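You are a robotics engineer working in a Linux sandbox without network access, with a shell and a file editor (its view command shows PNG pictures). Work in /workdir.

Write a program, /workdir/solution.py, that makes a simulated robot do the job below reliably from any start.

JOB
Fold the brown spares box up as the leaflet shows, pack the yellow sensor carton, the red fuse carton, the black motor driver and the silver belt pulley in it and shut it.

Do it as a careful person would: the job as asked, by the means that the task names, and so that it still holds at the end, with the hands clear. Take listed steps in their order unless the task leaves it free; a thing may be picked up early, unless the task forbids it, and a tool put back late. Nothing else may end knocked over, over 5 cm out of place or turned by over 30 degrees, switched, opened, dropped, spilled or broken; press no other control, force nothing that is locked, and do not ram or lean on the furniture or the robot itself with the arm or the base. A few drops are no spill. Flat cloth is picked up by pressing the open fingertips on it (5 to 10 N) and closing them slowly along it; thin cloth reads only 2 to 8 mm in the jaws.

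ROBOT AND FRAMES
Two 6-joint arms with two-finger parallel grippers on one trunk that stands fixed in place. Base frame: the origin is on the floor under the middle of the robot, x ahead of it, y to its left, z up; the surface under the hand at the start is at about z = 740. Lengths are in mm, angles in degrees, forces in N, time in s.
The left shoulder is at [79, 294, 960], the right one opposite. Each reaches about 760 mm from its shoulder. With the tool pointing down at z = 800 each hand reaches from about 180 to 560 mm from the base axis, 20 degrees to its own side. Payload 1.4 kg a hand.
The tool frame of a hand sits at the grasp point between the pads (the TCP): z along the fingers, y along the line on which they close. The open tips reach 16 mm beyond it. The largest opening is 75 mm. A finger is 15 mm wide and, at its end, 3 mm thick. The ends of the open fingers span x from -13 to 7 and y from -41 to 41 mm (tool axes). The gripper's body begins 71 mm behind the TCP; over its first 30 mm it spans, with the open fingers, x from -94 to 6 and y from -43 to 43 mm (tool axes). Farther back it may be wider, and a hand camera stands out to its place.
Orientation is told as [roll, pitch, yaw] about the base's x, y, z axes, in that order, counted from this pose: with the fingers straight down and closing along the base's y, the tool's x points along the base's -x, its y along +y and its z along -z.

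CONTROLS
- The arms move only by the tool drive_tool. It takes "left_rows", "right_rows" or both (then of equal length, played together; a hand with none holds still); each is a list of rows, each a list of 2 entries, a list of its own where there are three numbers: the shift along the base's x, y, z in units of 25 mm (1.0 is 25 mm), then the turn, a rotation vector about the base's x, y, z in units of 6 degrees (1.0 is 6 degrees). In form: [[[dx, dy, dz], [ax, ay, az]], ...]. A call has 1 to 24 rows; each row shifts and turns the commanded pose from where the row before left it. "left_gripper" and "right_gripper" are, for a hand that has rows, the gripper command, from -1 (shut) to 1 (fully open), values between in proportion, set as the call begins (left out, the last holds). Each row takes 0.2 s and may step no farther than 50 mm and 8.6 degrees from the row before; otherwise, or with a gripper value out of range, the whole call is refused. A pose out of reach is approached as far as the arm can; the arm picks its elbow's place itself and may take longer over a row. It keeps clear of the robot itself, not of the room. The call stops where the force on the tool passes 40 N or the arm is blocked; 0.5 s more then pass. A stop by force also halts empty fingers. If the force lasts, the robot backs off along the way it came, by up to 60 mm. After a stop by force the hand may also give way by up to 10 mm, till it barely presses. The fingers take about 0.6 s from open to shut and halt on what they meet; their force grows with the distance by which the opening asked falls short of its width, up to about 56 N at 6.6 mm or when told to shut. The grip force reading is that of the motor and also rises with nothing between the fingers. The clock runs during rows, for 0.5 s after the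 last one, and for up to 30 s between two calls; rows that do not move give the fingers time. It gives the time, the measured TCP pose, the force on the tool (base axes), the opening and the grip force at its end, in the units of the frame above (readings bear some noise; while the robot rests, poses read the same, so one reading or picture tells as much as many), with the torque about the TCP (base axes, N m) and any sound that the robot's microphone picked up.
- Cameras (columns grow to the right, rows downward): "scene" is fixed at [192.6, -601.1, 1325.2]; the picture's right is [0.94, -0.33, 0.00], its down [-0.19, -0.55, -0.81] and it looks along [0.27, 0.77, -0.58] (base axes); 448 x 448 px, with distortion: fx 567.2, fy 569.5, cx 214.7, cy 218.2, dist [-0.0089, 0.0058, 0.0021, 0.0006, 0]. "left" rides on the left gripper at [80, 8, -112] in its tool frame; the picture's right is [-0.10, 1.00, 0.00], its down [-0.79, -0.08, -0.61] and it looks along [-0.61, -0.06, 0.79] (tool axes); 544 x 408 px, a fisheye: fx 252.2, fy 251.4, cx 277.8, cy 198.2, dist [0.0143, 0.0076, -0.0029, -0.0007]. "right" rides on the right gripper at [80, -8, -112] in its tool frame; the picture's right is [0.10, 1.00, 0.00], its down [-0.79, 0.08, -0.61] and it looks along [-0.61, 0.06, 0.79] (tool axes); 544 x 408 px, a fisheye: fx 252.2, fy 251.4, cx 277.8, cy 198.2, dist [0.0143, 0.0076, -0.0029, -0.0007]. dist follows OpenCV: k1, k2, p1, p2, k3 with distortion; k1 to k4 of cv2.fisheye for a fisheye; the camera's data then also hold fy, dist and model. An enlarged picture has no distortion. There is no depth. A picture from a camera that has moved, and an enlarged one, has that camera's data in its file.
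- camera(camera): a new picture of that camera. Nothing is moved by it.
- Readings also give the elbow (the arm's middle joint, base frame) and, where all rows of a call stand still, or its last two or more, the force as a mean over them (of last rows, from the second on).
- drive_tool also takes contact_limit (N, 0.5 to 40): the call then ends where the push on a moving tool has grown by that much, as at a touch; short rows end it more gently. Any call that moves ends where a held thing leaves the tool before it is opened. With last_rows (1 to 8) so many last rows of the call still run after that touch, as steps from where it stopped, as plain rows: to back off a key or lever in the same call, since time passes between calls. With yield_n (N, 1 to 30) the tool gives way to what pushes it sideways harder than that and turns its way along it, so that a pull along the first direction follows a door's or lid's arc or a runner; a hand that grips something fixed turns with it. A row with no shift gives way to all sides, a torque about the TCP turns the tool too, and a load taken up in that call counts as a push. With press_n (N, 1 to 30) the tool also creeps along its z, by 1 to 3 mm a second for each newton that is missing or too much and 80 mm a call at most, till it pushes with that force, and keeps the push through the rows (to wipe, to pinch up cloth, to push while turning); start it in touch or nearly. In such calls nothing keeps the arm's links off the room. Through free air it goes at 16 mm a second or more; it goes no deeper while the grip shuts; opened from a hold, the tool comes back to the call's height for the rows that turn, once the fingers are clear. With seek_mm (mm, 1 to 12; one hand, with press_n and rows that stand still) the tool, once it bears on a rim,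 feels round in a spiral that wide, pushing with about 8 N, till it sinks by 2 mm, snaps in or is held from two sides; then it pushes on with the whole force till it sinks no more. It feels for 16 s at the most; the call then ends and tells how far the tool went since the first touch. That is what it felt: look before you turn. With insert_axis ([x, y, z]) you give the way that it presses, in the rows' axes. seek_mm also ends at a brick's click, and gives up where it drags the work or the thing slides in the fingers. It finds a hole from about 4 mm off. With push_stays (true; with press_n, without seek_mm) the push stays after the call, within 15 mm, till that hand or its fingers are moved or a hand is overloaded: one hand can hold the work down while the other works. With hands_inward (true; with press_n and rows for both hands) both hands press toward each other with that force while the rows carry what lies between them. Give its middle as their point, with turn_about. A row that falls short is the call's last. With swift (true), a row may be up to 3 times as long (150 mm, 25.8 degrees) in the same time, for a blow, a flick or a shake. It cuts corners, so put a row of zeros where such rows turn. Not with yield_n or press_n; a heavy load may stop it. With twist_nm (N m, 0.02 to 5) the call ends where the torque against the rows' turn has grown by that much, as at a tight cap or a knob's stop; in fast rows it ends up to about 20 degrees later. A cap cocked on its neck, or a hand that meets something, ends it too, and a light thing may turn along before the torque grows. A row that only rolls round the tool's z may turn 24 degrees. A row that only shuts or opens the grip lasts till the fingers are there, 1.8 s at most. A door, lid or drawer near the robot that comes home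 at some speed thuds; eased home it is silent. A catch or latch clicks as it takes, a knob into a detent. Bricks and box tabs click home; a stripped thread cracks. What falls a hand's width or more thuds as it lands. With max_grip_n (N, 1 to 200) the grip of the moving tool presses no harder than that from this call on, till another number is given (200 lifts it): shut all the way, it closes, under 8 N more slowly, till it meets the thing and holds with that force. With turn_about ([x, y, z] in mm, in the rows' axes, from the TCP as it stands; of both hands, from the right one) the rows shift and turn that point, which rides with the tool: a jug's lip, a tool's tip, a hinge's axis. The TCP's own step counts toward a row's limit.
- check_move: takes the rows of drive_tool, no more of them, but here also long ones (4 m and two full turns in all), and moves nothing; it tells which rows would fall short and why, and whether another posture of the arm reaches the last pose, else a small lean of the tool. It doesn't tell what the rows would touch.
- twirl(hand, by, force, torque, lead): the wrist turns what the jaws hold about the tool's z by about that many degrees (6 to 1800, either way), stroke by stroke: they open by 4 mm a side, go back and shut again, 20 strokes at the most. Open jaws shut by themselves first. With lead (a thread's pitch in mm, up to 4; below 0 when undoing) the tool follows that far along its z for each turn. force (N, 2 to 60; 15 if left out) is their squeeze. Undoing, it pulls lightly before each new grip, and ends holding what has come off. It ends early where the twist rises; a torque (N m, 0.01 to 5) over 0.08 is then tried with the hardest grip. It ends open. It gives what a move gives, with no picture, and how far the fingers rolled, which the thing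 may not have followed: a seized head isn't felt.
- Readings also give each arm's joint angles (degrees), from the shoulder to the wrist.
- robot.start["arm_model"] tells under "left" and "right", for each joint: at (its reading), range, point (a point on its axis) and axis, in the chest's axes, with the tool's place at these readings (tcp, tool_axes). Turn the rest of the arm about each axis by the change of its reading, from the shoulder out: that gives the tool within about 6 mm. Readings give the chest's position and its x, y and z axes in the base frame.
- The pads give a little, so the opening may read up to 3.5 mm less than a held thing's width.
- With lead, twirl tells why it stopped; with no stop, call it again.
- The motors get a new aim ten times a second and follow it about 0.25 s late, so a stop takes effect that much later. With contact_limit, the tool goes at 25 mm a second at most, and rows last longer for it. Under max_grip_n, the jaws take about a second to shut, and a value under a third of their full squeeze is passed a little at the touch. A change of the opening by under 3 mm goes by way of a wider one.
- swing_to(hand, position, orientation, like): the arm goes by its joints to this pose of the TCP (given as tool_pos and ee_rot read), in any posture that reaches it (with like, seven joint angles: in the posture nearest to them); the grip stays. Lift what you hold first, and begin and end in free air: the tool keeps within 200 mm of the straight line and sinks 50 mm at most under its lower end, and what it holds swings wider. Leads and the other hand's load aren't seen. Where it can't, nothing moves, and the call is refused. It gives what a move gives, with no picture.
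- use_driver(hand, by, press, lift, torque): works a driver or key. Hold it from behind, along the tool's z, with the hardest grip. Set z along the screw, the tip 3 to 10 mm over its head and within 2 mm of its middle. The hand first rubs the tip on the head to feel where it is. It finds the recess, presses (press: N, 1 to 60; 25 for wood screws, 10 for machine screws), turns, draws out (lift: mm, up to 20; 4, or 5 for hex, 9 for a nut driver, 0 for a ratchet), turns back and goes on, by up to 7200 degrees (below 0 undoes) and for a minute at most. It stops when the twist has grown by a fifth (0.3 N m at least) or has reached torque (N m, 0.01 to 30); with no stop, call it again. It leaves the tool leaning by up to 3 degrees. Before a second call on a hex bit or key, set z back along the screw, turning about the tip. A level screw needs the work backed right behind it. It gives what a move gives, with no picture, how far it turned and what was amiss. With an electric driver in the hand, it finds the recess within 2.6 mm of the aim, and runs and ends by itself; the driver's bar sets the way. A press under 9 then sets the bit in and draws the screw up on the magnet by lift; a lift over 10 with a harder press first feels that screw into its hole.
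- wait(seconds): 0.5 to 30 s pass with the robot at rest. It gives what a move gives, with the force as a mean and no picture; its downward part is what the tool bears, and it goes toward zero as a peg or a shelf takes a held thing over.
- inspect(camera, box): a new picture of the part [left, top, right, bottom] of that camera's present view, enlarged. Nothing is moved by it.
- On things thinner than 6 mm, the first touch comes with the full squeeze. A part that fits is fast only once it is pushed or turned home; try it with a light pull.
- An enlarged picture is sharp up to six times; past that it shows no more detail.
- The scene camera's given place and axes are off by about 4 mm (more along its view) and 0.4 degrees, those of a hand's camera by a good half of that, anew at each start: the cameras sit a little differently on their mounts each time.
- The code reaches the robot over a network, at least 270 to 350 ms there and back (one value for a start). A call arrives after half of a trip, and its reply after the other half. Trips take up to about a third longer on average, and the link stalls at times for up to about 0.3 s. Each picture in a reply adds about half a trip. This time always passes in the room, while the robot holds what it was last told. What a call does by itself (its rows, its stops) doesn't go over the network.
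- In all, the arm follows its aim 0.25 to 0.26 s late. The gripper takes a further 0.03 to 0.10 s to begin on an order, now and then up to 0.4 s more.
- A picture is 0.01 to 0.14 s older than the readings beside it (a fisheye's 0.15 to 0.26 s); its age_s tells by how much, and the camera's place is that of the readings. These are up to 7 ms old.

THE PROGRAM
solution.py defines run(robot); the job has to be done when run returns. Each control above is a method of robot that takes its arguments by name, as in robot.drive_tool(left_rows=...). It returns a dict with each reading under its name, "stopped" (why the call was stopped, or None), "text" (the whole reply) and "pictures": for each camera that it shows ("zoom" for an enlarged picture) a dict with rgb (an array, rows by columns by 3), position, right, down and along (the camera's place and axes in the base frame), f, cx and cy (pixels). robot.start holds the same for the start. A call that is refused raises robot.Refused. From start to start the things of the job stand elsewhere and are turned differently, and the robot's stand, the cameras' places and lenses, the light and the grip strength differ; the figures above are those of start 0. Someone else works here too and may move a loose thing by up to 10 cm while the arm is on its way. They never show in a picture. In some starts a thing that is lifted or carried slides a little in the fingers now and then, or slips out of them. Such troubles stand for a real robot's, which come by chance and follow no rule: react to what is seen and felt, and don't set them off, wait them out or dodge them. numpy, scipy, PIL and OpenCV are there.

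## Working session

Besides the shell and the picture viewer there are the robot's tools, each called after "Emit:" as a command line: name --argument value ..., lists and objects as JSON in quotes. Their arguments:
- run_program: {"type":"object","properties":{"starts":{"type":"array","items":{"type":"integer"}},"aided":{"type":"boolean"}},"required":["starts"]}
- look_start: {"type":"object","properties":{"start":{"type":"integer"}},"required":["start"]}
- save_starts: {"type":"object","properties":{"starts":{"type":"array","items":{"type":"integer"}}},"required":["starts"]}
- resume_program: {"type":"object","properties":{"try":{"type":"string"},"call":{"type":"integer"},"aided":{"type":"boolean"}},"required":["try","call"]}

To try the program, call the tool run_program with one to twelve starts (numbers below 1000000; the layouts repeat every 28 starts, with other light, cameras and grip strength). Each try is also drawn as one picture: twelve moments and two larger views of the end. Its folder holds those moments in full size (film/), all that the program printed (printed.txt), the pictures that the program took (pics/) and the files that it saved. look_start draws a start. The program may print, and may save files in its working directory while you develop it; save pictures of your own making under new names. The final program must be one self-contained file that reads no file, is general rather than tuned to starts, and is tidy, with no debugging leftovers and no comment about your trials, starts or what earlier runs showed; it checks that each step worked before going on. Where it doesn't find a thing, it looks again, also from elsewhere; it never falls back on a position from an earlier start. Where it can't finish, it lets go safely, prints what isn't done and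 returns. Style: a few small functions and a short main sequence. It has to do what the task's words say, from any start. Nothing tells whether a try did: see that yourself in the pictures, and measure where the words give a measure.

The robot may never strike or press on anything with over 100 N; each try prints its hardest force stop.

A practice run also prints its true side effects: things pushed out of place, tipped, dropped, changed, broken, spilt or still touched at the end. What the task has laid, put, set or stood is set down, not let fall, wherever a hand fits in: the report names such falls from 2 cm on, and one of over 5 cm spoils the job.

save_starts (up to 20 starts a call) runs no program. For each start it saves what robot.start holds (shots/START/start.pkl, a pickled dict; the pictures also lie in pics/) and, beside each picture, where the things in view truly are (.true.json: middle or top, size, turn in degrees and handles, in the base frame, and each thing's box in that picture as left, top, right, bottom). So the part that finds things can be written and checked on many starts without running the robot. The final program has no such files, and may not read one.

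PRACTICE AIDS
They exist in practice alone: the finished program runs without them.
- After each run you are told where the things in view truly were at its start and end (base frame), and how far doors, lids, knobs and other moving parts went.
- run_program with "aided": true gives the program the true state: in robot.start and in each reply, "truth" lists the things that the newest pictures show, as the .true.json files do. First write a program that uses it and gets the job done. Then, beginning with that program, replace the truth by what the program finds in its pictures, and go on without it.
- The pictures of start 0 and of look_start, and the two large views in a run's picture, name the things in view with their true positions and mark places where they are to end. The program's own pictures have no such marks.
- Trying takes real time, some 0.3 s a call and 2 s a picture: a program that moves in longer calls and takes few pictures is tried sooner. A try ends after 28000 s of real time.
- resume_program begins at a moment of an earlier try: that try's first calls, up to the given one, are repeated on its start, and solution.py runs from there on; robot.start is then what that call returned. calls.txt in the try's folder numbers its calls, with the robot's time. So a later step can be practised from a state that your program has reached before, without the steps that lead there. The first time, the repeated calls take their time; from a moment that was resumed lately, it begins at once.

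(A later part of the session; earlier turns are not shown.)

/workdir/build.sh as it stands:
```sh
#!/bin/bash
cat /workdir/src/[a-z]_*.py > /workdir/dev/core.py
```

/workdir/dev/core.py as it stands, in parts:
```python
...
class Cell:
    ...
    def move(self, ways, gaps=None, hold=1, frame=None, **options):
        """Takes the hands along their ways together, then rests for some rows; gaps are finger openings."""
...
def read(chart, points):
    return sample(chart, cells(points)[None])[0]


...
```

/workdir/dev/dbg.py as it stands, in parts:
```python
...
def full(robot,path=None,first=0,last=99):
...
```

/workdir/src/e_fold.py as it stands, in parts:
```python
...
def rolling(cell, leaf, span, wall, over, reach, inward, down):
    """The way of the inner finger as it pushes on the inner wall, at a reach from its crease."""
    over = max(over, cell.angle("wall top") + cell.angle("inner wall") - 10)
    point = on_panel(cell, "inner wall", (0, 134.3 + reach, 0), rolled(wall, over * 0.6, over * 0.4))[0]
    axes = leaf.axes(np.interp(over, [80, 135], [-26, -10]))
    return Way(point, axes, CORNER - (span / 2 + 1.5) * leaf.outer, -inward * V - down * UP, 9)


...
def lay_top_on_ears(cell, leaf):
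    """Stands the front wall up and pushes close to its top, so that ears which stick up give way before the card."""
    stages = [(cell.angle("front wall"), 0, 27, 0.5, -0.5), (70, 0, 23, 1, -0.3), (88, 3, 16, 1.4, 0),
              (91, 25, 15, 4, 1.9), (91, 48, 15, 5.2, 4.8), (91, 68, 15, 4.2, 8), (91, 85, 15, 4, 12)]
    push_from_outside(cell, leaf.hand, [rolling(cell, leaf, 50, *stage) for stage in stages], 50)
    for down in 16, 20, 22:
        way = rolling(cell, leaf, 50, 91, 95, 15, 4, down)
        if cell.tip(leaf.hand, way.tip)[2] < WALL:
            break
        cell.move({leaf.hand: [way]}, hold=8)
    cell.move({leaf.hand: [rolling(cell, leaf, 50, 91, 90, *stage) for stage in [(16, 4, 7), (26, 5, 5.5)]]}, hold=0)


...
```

Emit:
resume_program --try "117_start26" --call 382 --aided true

```text
start 26: the program ran to its end; ended at 615 s after 37 calls; force stops 0; side effects: spares box is still touched; spares box front is still touched; spares box inner is still touched; picture: runs/128_start26/film.png
truly, at the start (base frame, mm): brown spares box middle [337.0, 22.0, 741.0], turned 163.0 degrees; yellow sensor carton middle [505.0, 258.0, 750.0], turned -53.0 degrees; brown spares box inside top [337.0, 20.0, 743.0], turned 163.0 degrees; red fuse carton middle [547.0, 163.0, 750.0], turned -76.0 degrees; black motor driver middle [511.0, -3.0, 749.0], turned -82.0 degrees; silver belt pulley middle [545.0, -115.0, 750.0], turned 52.0 degrees; brown spares box back wall middle [307.0, -76.0, 741.0], turned to -0.0 degrees (shut 90.0, open 0.0); brown spares box right back ear middle [202.0, -43.0, 741.0], turned to 0.0 degrees (shut 90.0, open 0.0); brown spares box lid middle [278.0, -168.0, 741.0], turned to 0.0 degrees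 (shut 90.0, open 0.0); brown spares box right lid wing middle [182.0, -142.0, 741.0], turned to 0.0 degrees (shut 90.0, open 0.0); brown spares box right front ear middle [263.0, 152.0, 741.0], turned to -0.0 degrees (shut 90.0, open 0.0); brown spares box right side middle [232.0, 54.0, 741.0], turned to -0.0 degrees (shut 90.0, open 0.0); brown spares box left back ear middle [411.0, -108.0, 741.0], turned to 0.0 degrees (shut 90.0, open 0.0); brown spares box left lid wing middle [371.0, -201.0, 741.0], turned to 0.0 degrees (shut 90.0, open 0.0); brown spares box wall top middle [376.0, 147.0, 741.0], turned to -0.0 degrees (shut 90.0, open 0.0); brown spares box inner wall middle [385.0, 174.0, 741.0], turned to -0.0 degrees (shut 90.0, open 0.0)
truly, at the end (base frame, mm): brown spares box middle [414.0, 36.0, 741.0], turned 178.0 degrees; yellow sensor carton middle [505.0, 258.0, 750.0], turned -53.0 degrees; brown spares box inside top [414.0, 34.0, 743.0], turned 178.0 degrees; red fuse carton middle [585.0, 293.0, 750.0], turned -3.0 degrees; black motor driver middle [311.0, 368.0, 749.0], turned 2.0 degrees; silver belt pulley middle [596.0, -191.0, 750.0], turned 51.0 degrees; brown spares box front wall middle [417.0, 112.0, 767.0], turned to 90.5 degrees (shut 90.0, open 0.0); brown spares box inner wall middle [416.0, 106.0, 768.0], turned to 100.8 degrees (shut 90.0, open 0.0); brown spares box wall top middle [416.0, 108.0, 793.0], turned to 79.6 degrees (shut 90.0, open 0.0); brown spares box right front ear middle [361.0, 111.0, 768.0], turned to 90.0 degrees (shut 90.0, open 0.0); brown spares box left front ear middle [472.0, 107.0, 768.0], turned to 90.0 degrees (shut 90.0, open 0.0); brown spares box right side middle [329.0, 39.0, 767.0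], turned to 88.7 degrees (shut 90.0, open 0.0); brown spares box left side middle [498.0, 33.0, 767.0], turned to 88.9 degrees (shut 90.0, open 0.0); brown spares box right back ear middle [355.0, -30.0, 768.0], turned to 101.1 degrees (shut 90.0, open 0.0); brown spares box back wall middle [411.0, -66.0, 741.0], turned to 0.1 degrees (shut 90.0, open 0.0); brown spares box lid middle [407.0, -163.0, 742.0], turned to -0.1 degrees (shut 90.0, open 0.0)
truly, parts that move: brown spares box back wall turns from 90 (shut) to 0 (open) degrees: -0 at the start, -0 to 2.5 on the way, 0.1 at the end; brown spares box right back ear turns from 90 (shut) to 0 (open) degrees: 0 at the start, 0 to 101.9 on the way, 101.1 at the end; brown spares box lid turns from 90 (shut) to 0 (open) degrees: 0 at the start, -0.1 to 0 on the way, -0.1 at the end; brown spares box right lid wing turns from 90 (shut) to 0 (open) degrees: 0 at the start, 0 to 0 on the way, 0 at the end; brown spares box right front ear turns from 90 (shut) to 0 (open) degrees: -0 at the start, -0 to 101.4 on the way, 90 at the end; brown spares box right side turns from 90 (shut) to 0 (open) degrees: -0 at the start, -0 to 90.3 on the way, 88.7 at the end; brown spares box left back ear turns from 90 (shut) to 0 (open) degrees: 0 at the start, 0 to 93.2 on the way, 93.2 at the end; brown spares box left lid wing turns from 90 (shut) to 0 (open) degrees: 0 at the start, 0 to 0 on the way, 0 at the end
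```

```bash
cd /workdir && cat runs/128_start26/log.txt | cut -c1-200; cat runs/128_start26/stretch.txt | cut -c1-120
```

```text
  snap (395,52,741,-1,0) NS=84 WT=28 FS=82 FW=34 red(585,293,750,-3,0) bla(311,368,749,2,0) sil(596,-191,750,51,0)
  snap 
 L1 l 235 (393,44,-2) FW=31 WT=37 NBE=102
t572 l(0,173,55)e(-5,6,-8) g50 
t577 l(0,56,59)e(-5,-4,3) g50 b1.0 WT=57 FW=92 IW=14 NFE=101 FFE=99
t580 l(0,55,56)e(-6,-4,2) g50 b0.9 IW=34 FS=84
t583 l(0,55,56)e(-5,-5,1) g50 b0.9 WT=60 IW=39
t586 l(0,55,56)e(-15,-2,-35) g50 b0.4 FW=89 IW=64 WT=96 NFE=90 FFE=90 NS=90 FS=90
t588 l(0,44,57)e(-16,-6,-26) g50 b-0.8 FW=86 WT=83 IW=46
t590 l(0,47,30)e(-15,-5,-14) g35 b0.0 IW=59 FW=88 WT=90
t592 l(0,66,21)e(-14,-1,-10) g25 b-0.4 IW=77 WT=83
t596 r(0,-155,115)e(-9,-6,-12) (397,55,741,-1,0)
t599 l(0,67,12)e(-6,3,-7) g30 (399,58,742,-2,1) IW=72 WT=88
t601 l(0,75,16)e(-1,-3,-6) g8.5 (403,52,745,-2,2) FW=90 IW=110 WT=71 NS=88 FS=88 BW=2
t603 l(0,73,16)e(-2,2,-12) g8.8 b-0.7 (402,55,741,-2,0) BW=0
t606 l(0,78,7)e(4,-15,-3) g16 b0.8 (408,41,741,-2,0) IW=104 WT=76
t608 l(0,67,12)e(2,4,-8) g30 (408,43,741,-2,0)
t611 l(0,75,16)e(3,-3,-6) g8.3 (409,51,745,-2,3) IW=106 WT=74 BW=2
t612 l(0,73,16)e(0,3,-12) g8.9 b-0.7 (406,56,742,-2,0) BW=0
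SOUND heard: click, click []
t615 l(0,78,7)e(7,-21,-3) g15 b0.8 (414,36,741,-2,0) IW=101 WT=80
t577 l 37 7.4 (2,3,1,0,6,1) (14,28,117,17,70,20) (-5,6,15) 18 
t580 l 54 10.5 (2,4,3,1,7,0) (16,29,115,19,73,21) (-2,5,21) 1 
t583 l 70 13.8 (2,5,3,2,9,-1) (16,29,115,19,74,21) (0,6,23) 1 
t586 l 54 11.3 (0,1,3,6,6,-1) (18,33,116,16,78,21) (1,-4,7) 1 
t588 l 18 2.2 (1,-2,-1,0,0,2) (18,32,116,15,73,23) (-1,1,-1) 6 
t590 l 7 3.1 (0,1,0,1,3,1) (24,34,111,21,86,25) (-3,1,4) 6 
t592 l 6 1.9 (0,0,0,0,2,0) (28,37,106,29,97,27) (-4,1,2) 2 
t603 l 11 1.5 (0,-2,1,0,-1,0) (27,38,106,26,98,26) (3,-2,-1) 1 
t606 l 45 4.3 (1,5,2,-2,0,2) (33,45,94,38,109,30) (-1,6,22) 4 
t612 l 12 1.4 (0,-2,1,1,-1,0) (27,38,106,25,99,26) (4,-3,-1) 1 
t615 l 47 5.6 (1,5,3,-1,1,2) (33,45,94,37,108,30) (-1,6,21) 4 
```

```bash
cd /workdir && python3 - <<'EOF'
s=open('src/e_fold.py').read()
s=s.replace('''(70, 0, 23, 1, -0.3), (88, 3, 16, 1.4, 0),
              (91, 25, 15, 4, 1.9), (91, 48, 15, 5.2, 4.8), (91, 68, 15, 4.2, 8), (91, 85, 15, 4, 12)]''','''(70, 0, 14, 1, -0.3), (88, 3, 13, 1.4, 0),
              (91, 25, 13, 4, 1.9), (91, 48, 13, 5.2, 4.8), (91, 68, 13, 4.2, 8), (91, 85, 13, 4, 12)]''')
s=s.replace('''    for down in 16, 20, 22:
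        way = rolling(cell, leaf, 50, 91, 95, 15, 4, down)''','''    for down in 15, 18, 21, 22:
        way = rolling(cell, leaf, 50, 91, 95, 14, 4, down)''')
s=s.replace("cell.move({leaf.hand: [way]}, hold=8)","cell.move({leaf.hand: [way]}, hold=6)")
open('src/e_fold.py','w').write(s)
EOF
./build.sh
```

```text
(no output)
```

Emit:
resume_program --try "117_start26" --call 382 --aided true

```text
start 26: the program ran to its end; ended at 616 s after 39 calls; force stops 0; side effects: spares box is still touched; spares box front is still touched; spares box inner is still touched; picture: runs/129_start26/film.png
truly, at the start (base frame, mm): brown spares box middle [337.0, 22.0, 741.0], turned 163.0 degrees; yellow sensor carton middle [505.0, 258.0, 750.0], turned -53.0 degrees; brown spares box inside top [337.0, 20.0, 743.0], turned 163.0 degrees; red fuse carton middle [547.0, 163.0, 750.0], turned -76.0 degrees; black motor driver middle [511.0, -3.0, 749.0], turned -82.0 degrees; silver belt pulley middle [545.0, -115.0, 750.0], turned 52.0 degrees; brown spares box back wall middle [307.0, -76.0, 741.0], turned to -0.0 degrees (shut 90.0, open 0.0); brown spares box right back ear middle [202.0, -43.0, 741.0], turned to 0.0 degrees (shut 90.0, open 0.0); brown spares box lid middle [278.0, -168.0, 741.0], turned to 0.0 degrees (shut 90.0, open 0.0); brown spares box right lid wing middle [182.0, -142.0, 741.0], turned to 0.0 degrees (shut 90.0, open 0.0); brown spares box right front ear middle [263.0, 152.0, 741.0], turned to -0.0 degrees (shut 90.0, open 0.0); brown spares box right side middle [232.0, 54.0, 741.0], turned to -0.0 degrees (shut 90.0, open 0.0); brown spares box left back ear middle [411.0, -108.0, 741.0], turned to 0.0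 degrees (shut 90.0, open 0.0); brown spares box left lid wing middle [371.0, -201.0, 741.0], turned to 0.0 degrees (shut 90.0, open 0.0); brown spares box wall top middle [376.0, 147.0, 741.0], turned to -0.0 degrees (shut 90.0, open 0.0); brown spares box inner wall middle [385.0, 174.0, 741.0], turned to -0.0 degrees (shut 90.0, open 0.0)
truly, at the end (base frame, mm): brown spares box middle [405.0, 34.0, 741.0], turned 178.0 degrees; yellow sensor carton middle [505.0, 258.0, 750.0], turned -53.0 degrees; brown spares box inside top [405.0, 33.0, 743.0], turned 178.0 degrees; red fuse carton middle [585.0, 293.0, 750.0], turned -3.0 degrees; black motor driver middle [311.0, 368.0, 749.0], turned 2.0 degrees; silver belt pulley middle [596.0, -191.0, 750.0], turned 51.0 degrees; brown spares box front wall middle [408.0, 111.0, 767.0], turned to 90.5 degrees (shut 90.0, open 0.0); brown spares box inner wall middle [407.0, 104.0, 769.0], turned to 101.8 degrees (shut 90.0, open 0.0); brown spares box wall top middle [408.0, 107.0, 793.0], turned to 78.6 degrees (shut 90.0, open 0.0); brown spares box right front ear middle [352.0, 109.0, 768.0], turned to 90.0 degrees (shut 90.0, open 0.0); brown spares box left front ear middle [463.0, 106.0, 768.0], turned to 90.0 degrees (shut 90.0, open 0.0); brown spares box right side middle [321.0, 37.0, 767.0], turned to 88.8 degrees (shut 90.0, open 0.0); brown spares box left side middle [490.0, 32.0, 767.0], turned to 88.8 degrees (shut 90.0, open 0.0); brown spares box back wall middle [402.0, -68.0, 741.0], turned to 0.1 degrees (shut 90.0, open 0.0); brown spares box right back ear middle [346.0, -31.0, 768.0], turned to 101.2 degrees (shut 90.0, open 0.0); brown spares box lid middle [398.0, -165.0, 742.0], turned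 to -0.1 degrees (shut 90.0, open 0.0)
truly, parts that move: brown spares box back wall turns from 90 (shut) to 0 (open) degrees: -0 at the start, -0 to 2.2 on the way, 0.1 at the end; brown spares box right back ear turns from 90 (shut) to 0 (open) degrees: 0 at the start, 0 to 101.9 on the way, 101.2 at the end; brown spares box lid turns from 90 (shut) to 0 (open) degrees: 0 at the start, -0.1 to 0 on the way, -0.1 at the end; brown spares box right lid wing turns from 90 (shut) to 0 (open) degrees: 0 at the start, 0 to 0 on the way, 0 at the end; brown spares box right front ear turns from 90 (shut) to 0 (open) degrees: -0 at the start, -0 to 102.5 on the way, 90 at the end; brown spares box right side turns from 90 (shut) to 0 (open) degrees: -0 at the start, -0 to 90.5 on the way, 88.8 at the end; brown spares box left back ear turns from 90 (shut) to 0 (open) degrees: 0 at the start, 0 to 93.2 on the way, 93.2 at the end; brown spares box left lid wing turns from 90 (shut) to 0 (open) degrees: 0 at the start, 0 to 0 on the way, 0 at the end
```

```bash
cd /workdir && cat runs/129_start26/log.txt | cut -c1-200; cat runs/129_start26/stretch.txt | cut -c1-120; ls -d runs/*/k3.pkl
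```

```text
  snap (395,52,741,-1,0) NS=84 WT=28 FS=82 FW=34 red(585,293,750,-3,0) bla(311,368,749,2,0) sil(596,-191,750,51,0)
  snap 
 L1 l 235 (393,44,-2) FW=31 WT=37 NBE=102
t572 l(0,173,55)e(-5,7,-9) g50 
t577 l(0,58,59)e(-4,-2,2) g50 b1.0 WT=57 FW=92 IW=11 FFE=100 NFE=102
t579 l(0,56,56)e(-4,-1,4) g50 b1.0 WT=62 IW=14 FS=84
t582 l(0,56,56)e(-4,-2,2) g50 b1.0 WT=68
t584 l(0,56,56)e(-4,-3,1) g51 b0.9 WT=73 NS=86 FS=86
t587 l(0,56,56)e(-3,-3,-2) g51 b0.9 WT=88 IW=11 NS=90 FS=90
t589 l(0,44,57)e(-5,-6,-7) g50 b0.3 IW=8 FFE=97 NFE=96
t592 l(0,47,30)e(-4,-9,-6) g35 b0.5 IW=39 WT=98 FFE=93 NFE=92
t594 l(0,66,21)e(-4,-3,-4) g23 b0.3 IW=59
t597 r(0,-155,115)e(-9,-7,-12) NFE=90 FFE=90
t600 l(0,67,12)e(-2,0,-5) g30 (396,55,742,-1,0) IW=62 FW=89
t602 l(0,75,16)e(3,-7,-4) g8.7 (398,48,743,-2,1) IW=109 WT=71
t604 l(0,73,16)e(2,1,-8) g8.9 b-0.1 (397,53,741,-2,0)
t606 l(0,78,7)e(3,-6,1) g18 b0.9 (399,49,741,-2,0) IW=101 WT=79
SOUND heard: click, click []
t609 l(0,67,12)e(1,7,-8) g30 
t612 l(0,75,16)e(2,-1,-6) g8.5 (399,54,744,-2,2) BW=2
t613 l(0,73,16)e(0,3,-12) g8.7 b-0.6 (396,56,742,-2,0) BW=0
t616 l(0,78,7)e(8,-23,-3) g15 b0.8 (405,34,741,-2,0)
t577 l 37 7.6 (2,4,1,1,6,1) (14,28,117,16,70,20) (-4,6,15) 18 
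t579 l 52 9.5 (2,4,2,1,6,0) (16,28,115,20,74,21) (-3,6,21) 1 
t582 l 63 11.8 (2,5,3,1,8,0) (16,29,115,20,74,21) (-2,6,24) 1 
t584 l 73 14.2 (2,5,4,2,9,-1) (16,29,115,20,74,21) (0,5,25) 1 
t587 l 76 14.9 (2,5,4,3,9,-1) (16,30,115,19,74,21) (-1,5,25) 1 
t589 l 9 1.0 (1,1,0,-1,0,2) (18,30,116,16,73,22) (-3,3,4) 6 
t592 l 19 4.4 (0,1,0,2,3,1) (24,34,110,21,86,25) (-2,-1,6) 6 
t594 l 6 2.2 (0,1,0,1,2,1) (28,36,105,28,97,27) (-3,2,5) 2 
t604 l 8 0.7 (0,-2,1,0,-1,0) (27,37,106,26,98,26) (3,-2,1) 1 
t606 l 47 3.9 (1,5,2,-3,-2,2) (33,45,94,39,111,30) (-1,3,22) 4 
t613 l 11 1.4 (0,-2,1,1,-1,0) (27,38,106,25,99,26) (4,-3,-1) 1 
t616 l 48 5.9 (1,5,3,-1,1,2) (33,45,94,36,108,30) (-1,5,21) 4 
runs/082_start28/k3.pkl
runs/082_start29/k3.pkl
runs/088_start30/k3.pkl
runs/093_start31/k3.pkl
runs/093_start32/k3.pkl
runs/095_start33/k3.pkl
runs/095_start34/k3.pkl
runs/096_start35/k3.pkl
runs/096_start62/k3.pkl
runs/097_start64/k3.pkl
runs/098_start89/k3.pkl
runs/098_start95/k3.pkl
runs/109_start19/k3.pkl
runs/109_start20/k3.pkl
runs/109_start21/k3.pkl
runs/111_start19/k3.pkl
runs/111_start20/k3.pkl
runs/111_start43/k3.pkl
runs/111_start47/k3.pkl
runs/118_start26/k3.pkl
```

```bash
cd /workdir && cat > solution.py <<'EOF'
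import sys; sys.path.insert(0,'/workdir/dev')
from dbg import *
def run(robot): full(robot,last=4)
EOF
```

```text
(no output)
```

Emit:
run_program --starts '[54,36,37,38,39,40]' --aided true

```text
start 54: the program ran to its end; ended at 581 s after 384 calls; force stops 0; side effects: none; picture: runs/130_start54/film.png
truly, at the start (base frame, mm): brown spares box middle [337.0, 22.0, 741.0], turned 163.0 degrees; yellow sensor carton middle [505.0, 258.0, 750.0], turned -53.0 degrees; brown spares box inside top [337.0, 20.0, 743.0], turned 163.0 degrees; red fuse carton middle [547.0, 163.0, 750.0], turned -76.0 degrees; black motor driver middle [511.0, -3.0, 749.0], turned -82.0 degrees; silver belt pulley middle [545.0, -115.0, 750.0], turned 52.0 degrees; brown spares box inner wall middle [385.0, 174.0, 741.0], turned to -0.0 degrees (shut 90.0, open 0.0); brown spares box wall top middle [376.0, 147.0, 741.0], turned to -0.0 degrees (shut 90.0, open 0.0); brown spares box front wall middle [368.0, 119.0, 741.0], turned to -0.0 degrees (shut 90.0, open 0.0); brown spares box right front ear middle [263.0, 152.0, 741.0], turned to -0.0 degrees (shut 90.0, open 0.0); brown spares box back wall middle [307.0, -76.0, 741.0], turned to -0.0 degrees (shut 90.0, open 0.0); brown spares box right back ear middle [202.0, -43.0, 741.0], turned to 0.0 degrees (shut 90.0, open 0.0); brown spares box lid middle [278.0, -168.0, 741.0], turned to 0.0 degrees (shut 90.0, open 0.0); brown spares box right lid wing middle [182.0, -142.0, 741.0], turned to 0.0 degrees (shut 90.0, open 0.0); brown spares box left front ear middle [472.0, 87.0, 741.0], turned to -0.0 degrees (shut 90.0, open 0.0); brown spares box right side middle [232.0, 54.0, 741.0],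 turned to -0.0 degrees (shut 90.0, open 0.0)
truly, at the end (base frame, mm): brown spares box middle [404.0, 56.0, 742.0], turned -178.0 degrees; yellow sensor carton middle [505.0, 258.0, 750.0], turned -53.0 degrees; brown spares box inside top [405.0, 54.0, 743.0], turned -178.0 degrees; red fuse carton middle [547.0, 163.0, 750.0], turned -76.0 degrees; black motor driver middle [309.0, 368.0, 749.0], turned 1.0 degrees; silver belt pulley middle [596.0, -193.0, 750.0], turned 50.0 degrees; brown spares box wall top middle [402.0, 129.0, 793.0], turned to 80.7 degrees (shut 90.0, open 0.0); brown spares box front wall middle [402.0, 133.0, 767.0], turned to 89.5 degrees (shut 90.0, open 0.0); brown spares box inner wall middle [403.0, 125.0, 768.0], turned to 98.4 degrees (shut 90.0, open 0.0); brown spares box lid middle [410.0, -143.0, 741.0], turned to 0.0 degrees (shut 90.0, open 0.0); brown spares box back wall middle [407.0, -47.0, 742.0], turned to -0.0 degrees (shut 90.0, open 0.0); brown spares box left front ear middle [458.0, 131.0, 768.0], turned to 89.6 degrees (shut 90.0, open 0.0); brown spares box right back ear middle [350.0, -14.0, 768.0], turned to 101.1 degrees (shut 90.0, open 0.0); brown spares box left back ear middle [463.0, -10.0, 768.0], turned to 101.2 degrees (shut 90.0, open 0.0); brown spares box right lid wing middle [311.0, -149.0, 742.0], turned to 0.2 degrees (shut 90.0, open 0.0); brown spares box left lid wing middle [509.0, -144.0, 742.0], turned to 0.1 degrees (shut 90.0, open 0.0)
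truly, parts that move: brown spares box inner wall turns from 90 (shut) to 0 (open) degrees: -0 at the start, -1.2 to 106.4 on the way, 98.4 at the end; brown spares box wall top turns from 90 (shut) to 0 (open) degrees: -0 at the start, -0.4 to 98 on the way, 80.7 at the end; brown spares box front wall turns from 90 (shut) to 0 (open) degrees: -0 at the start, -0.8 to 91 on the way, 89.5 at the end; brown spares box right front ear turns from 90 (shut) to 0 (open) degrees: -0 at the start, -31.2 to 146.5 on the way, 89.6 at the end; brown spares box back wall turns from 90 (shut) to 0 (open) degrees: -0 at the start, -2.1 to 1.2 on the way, -0 at the end; brown spares box right back ear turns from 90 (shut) to 0 (open) degrees: 0 at the start, -31.2 to 172.1 on the way, 101.1 at the end; brown spares box lid turns from 90 (shut) to 0 (open) degrees: 0 at the start, -0.3 to 1.6 on the way, 0 at the end; brown spares box right lid wing turns from 90 (shut) to 0 (open) degrees: 0 at the start, 0 to 0.2 on the way, 0.2 at the end

start 36: the program ran to its end; ended at 558 s after 353 calls; force stops 0; side effects: none; picture: runs/130_start36/film.png
truly, at the start (base frame, mm): brown spares box middle [341.0, 157.0, 741.0], turned -167.0 degrees; yellow sensor carton middle [568.0, 211.0, 750.0], turned 4.0 degrees; brown spares box inside top [341.0, 156.0, 743.0], turned -167.0 degrees; red fuse carton middle [579.0, -61.0, 750.0], turned -129.0 degrees; black motor driver middle [530.0, -191.0, 749.0], turned 4.0 degrees; silver belt pulley middle [590.0, 91.0, 750.0], turned -145.0 degrees; yellow lead middle [410.0, -462.0, 743.0]; brown spares box left side middle [448.0, 181.0, 741.0], turned to -0.0 degrees (shut 90.0, open 0.0); brown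 spares box front wall middle [318.0, 257.0, 741.0], turned to -0.0 degrees (shut 90.0, open 0.0); yellow plug middle [253.0, -461.0, 746.0], turned -90.0 degrees; yellow lead middle [410.0, -422.0, 743.0]; brown spares box left front ear middle [425.0, 281.0, 741.0], turned to -0.0 degrees (shut 90.0, open 0.0); brown spares box wall top middle [312.0, 285.0, 741.0], turned to -0.0 degrees (shut 90.0, open 0.0); yellow plug middle [253.0, -421.0, 746.0], turned -90.0 degrees; yellow lead middle [410.0, -382.0, 743.0]; brown spares box back wall middle [363.0, 57.0, 741.0], turned to -0.0 degrees (shut 90.0, open 0.0)
truly, at the end (base frame, mm): brown spares box middle [394.0, 51.0, 742.0], turned 180.0 degrees; yellow sensor carton middle [568.0, 211.0, 750.0], turned 4.0 degrees; brown spares box inside top [394.0, 50.0, 743.0], turned 180.0 degrees; red fuse carton middle [579.0, -61.0, 750.0], turned -129.0 degrees; black motor driver middle [577.0, -223.0, 749.0], turned -1.0 degrees; silver belt pulley middle [590.0, 91.0, 750.0], turned -145.0 degrees; brown spares box wall top middle [394.0, 125.0, 793.0], turned to 80.4 degrees (shut 90.0, open 0.0); brown spares box front wall middle [394.0, 128.0, 767.0], turned to 89.5 degrees (shut 90.0, open 0.0); brown spares box lid middle [393.0, -148.0, 741.0], turned to 0.0 degrees (shut 90.0, open 0.0); brown spares box inner wall middle [394.0, 121.0, 768.0], turned to 98.7 degrees (shut 90.0, open 0.0); brown spares box back wall middle [393.0, -51.0, 742.0], turned to -0.0 degrees (shut 90.0, open 0.0); brown spares box right back ear middle [337.0, -16.0, 768.0], turned to 101.0 degrees (shut 90.0, open 0.0); brown spares box left back ear middle [449.0, -18.0, 768.0], turned to 97.4 degrees (shut 90.0, open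 0.0); brown spares box right lid wing middle [294.0, -151.0, 742.0], turned to 0.2 degrees (shut 90.0, open 0.0); brown spares box left lid wing middle [492.0, -152.0, 742.0], turned to 0.3 degrees (shut 90.0, open 0.0); brown spares box lid flap middle [392.0, -240.0, 742.0], turned to 0.0 degrees (shut 90.0, open 0.0)
truly, parts that move: brown spares box left side turns from 90 (shut) to 0 (open) degrees: -0 at the start, -0 to 160.2 on the way, 88.9 at the end; brown spares box front wall turns from 90 (shut) to 0 (open) degrees: -0 at the start, -2.1 to 90.5 on the way, 89.5 at the end; brown spares box left front ear turns from 90 (shut) to 0 (open) degrees: -0 at the start, -75.9 to 147.5 on the way, 89.6 at the end; brown spares box wall top turns from 90 (shut) to 0 (open) degrees: -0 at the start, -0.3 to 98.3 on the way, 80.4 at the end; brown spares box back wall turns from 90 (shut) to 0 (open) degrees: -0 at the start, -1.2 to 0.9 on the way, -0 at the end; brown spares box right side turns from 90 (shut) to 0 (open) degrees: -0 at the start, -0 to 159.6 on the way, 88.9 at the end; brown spares box right front ear turns from 90 (shut) to 0 (open) degrees: -0 at the start, -74.1 to 145.9 on the way, 89.6 at the end; brown spares box inner wall turns from 90 (shut) to 0 (open) degrees: -0 at the start, -2 to 108.6 on the way, 98.7 at the end

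start 37: the program ran to its end; ended at 616 s after 408 calls; force stops 0; side effects: none; picture: runs/130_start37/film.png
truly, at the start (base frame, mm): brown spares box middle [354.0, 124.0, 741.0], turned 170.0 degrees; yellow sensor carton middle [570.0, 225.0, 750.0], turned 67.0 degrees; brown spares box inside top [354.0, 123.0, 743.0], turned 170.0 degrees; red fuse carton middle [559.0, 81.0, 750.0], turned -37.0 degrees; black motor driver middle [539.0, -68.0, 749.0], turned -92.0 degrees; silver belt pulley middle [473.0, -204.0, 750.0], turned 125.0 degrees; yellow lead middle [410.0, -462.0, 743.0]; yellow lead middle [410.0, -422.0, 743.0]; yellow plug middle [253.0, -461.0, 746.0], turned -90.0 degrees; yellow plug middle [253.0, -421.0, 746.0], turned -90.0 degrees; yellow lead middle [410.0, -382.0, 743.0]; brown spares box right side middle [246.0, 143.0, 741.0], turned to -0.0 degrees (shut 90.0, open 0.0); yellow plug middle [253.0, -381.0, 746.0], turned -90.0 degrees; yellow lead middle [410.0, -342.0, 743.0]; brown spares box right front ear middle [263.0, 244.0, 741.0], turned to -0.0 degrees (shut 90.0, open 0.0); brown spares box front wall middle [371.0, 225.0, 741.0], turned to -0.0 degrees (shut 90.0, open 0.0)
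truly, at the end (base frame, mm): brown spares box middle [393.0, 44.0, 742.0], turned 178.0 degrees; yellow sensor carton middle [570.0, 225.0, 750.0], turned 67.0 degrees; brown spares box inside top [393.0, 42.0, 743.0], turned 178.0 degrees; red fuse carton middle [520.0, 332.0, 750.0], turned 0.0 degrees; black motor driver middle [592.0, -217.0, 749.0], turned -179.0 degrees; silver belt pulley middle [515.0, -301.0, 750.0], turned 125.0 degrees; brown spares box wall top middle [396.0, 117.0, 793.0], turned to 80.7 degrees (shut 90.0, open 0.0); brown spares box lid middle [387.0, -155.0, 741.0], turned to 0.0 degrees (shut 90.0, open 0.0); brown spares box front wall middle [396.0, 121.0, 767.0], turned to 89.5 degrees (shut 90.0, open 0.0); brown spares box inner wall middle [396.0, 114.0, 768.0], turned to 98.4 degrees (shut 90.0, open 0.0); brown spares box back wall middle [390.0, -58.0, 742.0], turned to -0.0 degrees (shut 90.0, open 0.0); brown spares box right front ear middle [341.0, 119.0, 767.0], turned to 89.6 degrees (shut 90.0, open 0.0); brown spares box left back ear middle [447.0, -29.0, 768.0], turned to 94.3 degrees (shut 90.0, open 0.0); brown spares box right back ear middle [335.0, -22.0, 767.0], turned to 101.1 degrees (shut 90.0, open 0.0); brown spares box left lid wing middle [485.0, -162.0, 742.0], turned to 0.2 degrees (shut 90.0, open 0.0); brown spares box right lid wing middle [287.0, -155.0, 742.0], turned to 0.2 degrees (shut 90.0, open 0.0)
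truly, parts that move: brown spares box right side turns from 90 (shut) to 0 (open) degrees: -0 at the start, -0 to 145.3 on the way, 89.2 at the end; brown spares box right front ear turns from 90 (shut) to 0 (open) degrees: -0 at the start, -24.7 to 146.2 on the way, 89.6 at the end; brown spares box front wall turns from 90 (shut) to 0 (open) degrees: -0 at the start, -1.2 to 90.7 on the way, 89.5 at the end; brown spares box wall top turns from 90 (shut) to 0 (open) degrees: -0 at the start, -0.4 to 98.4 on the way, 80.7 at the end; brown spares box inner wall turns from 90 (shut) to 0 (open) degrees: -0 at the start, -1.6 to 110.7 on the way, 98.4 at the end; brown spares box back wall turns from 90 (shut) to 0 (open) degrees: -0 at the start, -1.1 to 1.3 on the way, -0 at the end; brown spares box lid flap turns from 90 (shut) to 0 (open) degrees: 0 at the start, 0 to 0.1 on the way, 0.1 at the end; brown spares box lid turns from 90 (shut) to 0 (open) degrees: 0 at the start, -0.2 to 0.2 on the way, 0 at the end

start 38: the program ran to its end; ended at 589 s after 366 calls; force stops 0; side effects: none; picture: runs/130_start38/film.png
truly, at the start (base frame, mm): brown spares box middle [367.0, 24.0, 741.0], turned 157.0 degrees; yellow sensor carton middle [565.0, 170.0, 750.0], turned 21.0 degrees; brown spares box inside top [367.0, 22.0, 743.0], turned 157.0 degrees; red fuse carton middle [617.0, 71.0, 750.0], turned 158.0 degrees; black motor driver middle [631.0, -19.0, 749.0], turned -92.0 degrees; silver belt pulley middle [624.0, -140.0, 750.0], turned -59.0 degrees; brown spares box left lid wing middle [378.0, -201.0, 741.0], turned to 0.0 degrees (shut 90.0, open 0.0); brown spares box lid middle [289.0, -159.0, 741.0], turned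 to -0.0 degrees (shut 90.0, open 0.0); brown spares box left back ear middle [428.0, -113.0, 741.0], turned to 0.0 degrees (shut 90.0, open 0.0); brown spares box back wall middle [327.0, -70.0, 741.0], turned to -0.0 degrees (shut 90.0, open 0.0); brown spares box lid flap middle [252.0, -244.0, 741.0], turned to 0.0 degrees (shut 90.0, open 0.0); brown spares box right lid wing middle [197.0, -123.0, 741.0], turned to 0.0 degrees (shut 90.0, open 0.0); brown spares box right front ear middle [307.0, 161.0, 741.0], turned to -0.0 degrees (shut 90.0, open 0.0); brown spares box left side middle [468.0, -19.0, 741.0], turned to -0.0 degrees (shut 90.0, open 0.0); brown spares box right back ear middle [227.0, -26.0, 741.0], turned to 0.0 degrees (shut 90.0, open 0.0); brown spares box right side middle [267.0, 67.0, 741.0], turned to -0.0 degrees (shut 90.0, open 0.0)
truly, at the end (base frame, mm): brown spares box middle [416.0, 43.0, 741.0], turned -180.0 degrees; yellow sensor carton middle [596.0, 280.0, 750.0], turned -1.0 degrees; brown spares box inside top [416.0, 41.0, 743.0], turned -180.0 degrees; red fuse carton middle [617.0, 71.0, 750.0], turned 158.0 degrees; black motor driver middle [631.0, -19.0, 749.0], turned -92.0 degrees; silver belt pulley middle [624.0, -140.0, 750.0], turned -59.0 degrees; brown spares box wall top middle [415.0, 117.0, 793.0], turned to 81.5 degrees (shut 90.0, open 0.0); brown spares box front wall middle [415.0, 120.0, 767.0], turned to 89.5 degrees (shut 90.0, open 0.0); brown spares box lid middle [417.0, -156.0, 742.0], turned to -0.1 degrees (shut 90.0, open 0.0); brown spares box inner wall middle [415.0, 113.0, 768.0], turned to 97.6 degrees (shut 90.0, open 0.0); brown spares box back wall middle [416.0, -59.0, 742.0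], turned to 0.1 degrees (shut 90.0, open 0.0); brown spares box right front ear middle [361.0, 116.0, 767.0], turned to 89.6 degrees (shut 90.0, open 0.0); brown spares box right back ear middle [360.0, -25.0, 767.0], turned to 100.8 degrees (shut 90.0, open 0.0); brown spares box left back ear middle [472.0, -25.0, 767.0], turned to 98.8 degrees (shut 90.0, open 0.0); brown spares box right lid wing middle [318.0, -160.0, 742.0], turned to 0.2 degrees (shut 90.0, open 0.0); brown spares box left lid wing middle [516.0, -159.0, 742.0], turned to 0.2 degrees (shut 90.0, open 0.0)
truly, parts that move: brown spares box left lid wing turns from 90 (shut) to 0 (open) degrees: 0 at the start, 0 to 0.2 on the way, 0.2 at the end; brown spares box lid turns from 90 (shut) to 0 (open) degrees: -0 at the start, -0.1 to 0.7 on the way, -0.1 at the end; brown spares box left back ear turns from 90 (shut) to 0 (open) degrees: 0 at the start, -17.2 to 172.1 on the way, 98.8 at the end; brown spares box back wall turns from 90 (shut) to 0 (open) degrees: -0 at the start, -1 to 0.6 on the way, 0.1 at the end; brown spares box lid flap turns from 90 (shut) to 0 (open) degrees: 0 at the start, 0 to 0.1 on the way, 0.1 at the end; brown spares box right lid wing turns from 90 (shut) to 0 (open) degrees: 0 at the start, 0 to 0.2 on the way, 0.2 at the end; brown spares box right front ear turns from 90 (shut) to 0 (open) degrees: -0 at the start, -72.5 to 144.7 on the way, 89.6 at the end; brown spares box left side turns from 90 (shut) to 0 (open) degrees: -0 at the start, -0 to 142.7 on the way, 89.2 at the end

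start 39: the program ran to its end; ended at 616 s after 399 calls; force stops 0; side effects: none; picture: runs/130_start39/film.png
truly, at the start (base frame, mm): brown spares box middle [253.0, 208.0, 741.0], turned -127.0 degrees; yellow sensor carton middle [332.0, 390.0, 750.0], turned -52.0 degrees; brown spares box inside top [254.0, 207.0, 743.0], turned -127.0 degrees; red fuse carton middle [440.0, 315.0, 750.0], turned -149.0 degrees; black motor driver middle [533.0, 214.0, 749.0], turned 132.0 degrees; silver belt pulley middle [583.0, 93.0, 750.0], turned -177.0 degrees; brown spares box right back ear middle [267.0, 59.0, 741.0], turned to 0.0 degrees (shut 90.0, open 0.0); brown spares box right lid wing middle [353.0, 7.0, 741.0], turned to 0.0 degrees (shut 90.0, open 0.0); brown spares box right side middle [186.0, 121.0, 741.0], turned to -0.0 degrees (shut 90.0, open 0.0); brown spares box back wall middle [334.0, 146.0, 741.0], turned to -0.0 degrees (shut 90.0, open 0.0); brown spares box left front ear middle [238.0, 358.0, 741.0], turned to -0.0 degrees (shut 90.0, open 0.0); brown spares box lid middle [411.0, 87.0, 741.0], turned to 0.0 degrees (shut 90.0, open 0.0); brown spares box left side middle [320.0, 295.0, 741.0], turned to -0.0 degrees (shut 90.0, open 0.0); brown spares box front wall middle [172.0, 271.0, 741.0], turned to -0.0 degrees (shut 90.0, open 0.0); brown spares box wall top middle [149.0, 288.0, 741.0], turned to -0.0 degrees (shut 90.0, open 0.0); brown spares box inner wall middle [126.0, 305.0, 741.0], turned to -0.0 degrees (shut 90.0, open 0.0)
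truly, at the end (base frame, mm): brown spares box middle [391.0, 78.0, 742.0], turned 178.0 degrees; yellow sensor carton middle [332.0, 390.0, 750.0], turned -52.0 degrees; brown spares box inside top [391.0, 77.0, 743.0], turned 178.0 degrees; red fuse carton middle [567.0, 237.0, 750.0], turned 179.0 degrees; black motor driver middle [340.0, 503.0, 749.0], turned 175.0 degrees; silver belt pulley middle [583.0, 93.0, 750.0], turned -177.0 degrees; brown spares box wall top middle [393.0, 152.0, 793.0], turned to 80.9 degrees (shut 90.0, open 0.0); brown spares box front wall middle [393.0, 155.0, 767.0], turned to 89.5 degrees (shut 90.0, open 0.0); brown spares box lid middle [385.0, -121.0, 741.0], turned to 0.0 degrees (shut 90.0, open 0.0); brown spares box inner wall middle [392.0, 148.0, 768.0], turned to 98.2 degrees (shut 90.0, open 0.0); brown spares box back wall middle [388.0, -24.0, 742.0], turned to -0.0 degrees (shut 90.0, open 0.0); brown spares box left back ear middle [445.0, 6.0, 768.0], turned to 95.9 degrees (shut 90.0, open 0.0); brown spares box left front ear middle [448.0, 150.0, 768.0], turned to 89.6 degrees (shut 90.0, open 0.0); brown spares box right back ear middle [333.0, 12.0, 767.0], turned to 101.0 degrees (shut 90.0, open 0.0); brown spares box left lid wing middle [484.0, -127.0, 742.0], turned to 0.4 degrees (shut 90.0, open 0.0); brown spares box right lid wing middle [286.0, -122.0, 742.0], turned to 0.3 degrees (shut 90.0, open 0.0)
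truly, parts that move: brown spares box right back ear turns from 90 (shut) to 0 (open) degrees: 0 at the start, -74.4 to 172 on the way, 101 at the end; brown spares box right lid wing turns from 90 (shut) to 0 (open) degrees: 0 at the start, 0 to 0.4 on the way, 0.3 at the end; brown spares box right side turns from 90 (shut) to 0 (open) degrees: -0 at the start, -0 to 159.8 on the way, 90 at the end; brown spares box back wall turns from 90 (shut) to 0 (open) degrees: -0 at the start, -1.1 to 1.2 on the way, -0 at the end; brown spares box left front ear turns from 90 (shut) to 0 (open) degrees: -0 at the start, -13.5 to 149.8 on the way, 89.6 at the end; brown spares box lid turns from 90 (shut) to 0 (open) degrees: 0 at the start, -0.2 to 0.9 on the way, 0 at the end; brown spares box left side turns from 90 (shut) to 0 (open) degrees: -0 at the start, -0.1 to 141.2 on the way, 88.9 at the end; brown spares box front wall turns from 90 (shut) to 0 (open) degrees: -0 at the start, -3.7 to 90.5 on the way, 89.5 at the end

start 40: the program ran to its end; ended at 639 s after 423 calls; force stops 0; side effects: none; picture: runs/130_start40/film.png
truly, at the start (base frame, mm): brown spares box middle [324.0, 17.0, 741.0], turned 146.0 degrees; yellow sensor carton middle [512.0, 217.0, 750.0], turned -22.0 degrees; brown spares box inside top [323.0, 16.0, 743.0], turned 146.0 degrees; red fuse carton middle [534.0, -28.0, 750.0], turned -83.0 degrees; black motor driver middle [511.0, -107.0, 749.0], turned 36.0 degrees; silver belt pulley middle [425.0, -218.0, 750.0], turned -117.0 degrees; brown spares box right front ear middle [291.0, 163.0, 741.0], turned to -0.0 degrees (shut 90.0, open 0.0); brown spares box front wall middle [381.0, 102.0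, 741.0], turned to -0.0 degrees (shut 90.0, open 0.0); brown spares box right side middle [233.0, 79.0, 741.0], turned to -0.0 degrees (shut 90.0, open 0.0); brown spares box wall top middle [398.0, 125.0, 741.0], turned to -0.0 degrees (shut 90.0, open 0.0); brown spares box inner wall middle [414.0, 149.0, 741.0], turned to -0.0 degrees (shut 90.0, open 0.0); brown spares box left back ear middle [357.0, -129.0, 741.0], turned to 0.0 degrees (shut 90.0, open 0.0); brown spares box left lid wing middle [292.0, -206.0, 741.0], turned to 0.0 degrees (shut 90.0, open 0.0); brown spares box back wall middle [266.0, -68.0, 741.0], turned to -0.0 degrees (shut 90.0, open 0.0); brown spares box lid middle [212.0, -148.0, 741.0], turned to 0.0 degrees (shut 90.0, open 0.0); brown spares box left front ear middle [472.0, 40.0, 741.0], turned to -0.0 degrees (shut 90.0, open 0.0)
truly, at the end (base frame, mm): brown spares box middle [411.0, 55.0, 742.0], turned -179.0 degrees; yellow sensor carton middle [423.0, 373.0, 750.0], turned 1.0 degrees; brown spares box inside top [411.0, 54.0, 743.0], turned -179.0 degrees; red fuse carton middle [448.0, -340.0, 750.0], turned -180.0 degrees; black motor driver middle [557.0, -264.0, 749.0], turned 1.0 degrees; silver belt pulley middle [359.0, -340.0, 750.0], turned -116.0 degrees; brown spares box wall top middle [410.0, 129.0, 793.0], turned to 80.4 degrees (shut 90.0, open 0.0); brown spares box front wall middle [410.0, 132.0, 767.0], turned to 89.5 degrees (shut 90.0, open 0.0); brown spares box inner wall middle [410.0, 125.0, 768.0], turned to 98.7 degrees (shut 90.0, open 0.0); brown spares box lid middle [412.0, -144.0, 741.0], turned to 0.0 degrees (shut 90.0, open 0.0); brown spares box right front ear middle [355.0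, 128.0, 768.0], turned to 89.6 degrees (shut 90.0, open 0.0); brown spares box back wall middle [412.0, -47.0, 742.0], turned to -0.0 degrees (shut 90.0, open 0.0); brown spares box right back ear middle [355.0, -13.0, 768.0], turned to 101.0 degrees (shut 90.0, open 0.0); brown spares box left back ear middle [467.0, -14.0, 768.0], turned to 97.0 degrees (shut 90.0, open 0.0); brown spares box right lid wing middle [313.0, -148.0, 742.0], turned to 0.2 degrees (shut 90.0, open 0.0); brown spares box left lid wing middle [511.0, -146.0, 742.0], turned to 0.1 degrees (shut 90.0, open 0.0)
truly, parts that move: brown spares box right front ear turns from 90 (shut) to 0 (open) degrees: -0 at the start, -27.1 to 146.1 on the way, 89.6 at the end; brown spares box front wall turns from 90 (shut) to 0 (open) degrees: -0 at the start, -1.4 to 91.2 on the way, 89.5 at the end; brown spares box right side turns from 90 (shut) to 0 (open) degrees: -0 at the start, -0 to 146 on the way, 88.8 at the end; brown spares box wall top turns from 90 (shut) to 0 (open) degrees: -0 at the start, -0.3 to 96.6 on the way, 80.4 at the end; brown spares box inner wall turns from 90 (shut) to 0 (open) degrees: -0 at the start, -2 to 108.2 on the way, 98.7 at the end; brown spares box left back ear turns from 90 (shut) to 0 (open) degrees: 0 at the start, -7.8 to 172.1 on the way, 97 at the end; brown spares box left lid wing turns from 90 (shut) to 0 (open) degrees: 0 at the start, -0.2 to 0.2 on the way, 0.1 at the end; brown spares box back wall turns from 90 (shut) to 0 (open) degrees: -0 at the start, -0.9 to 1.6 on the way, -0 at the end
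```

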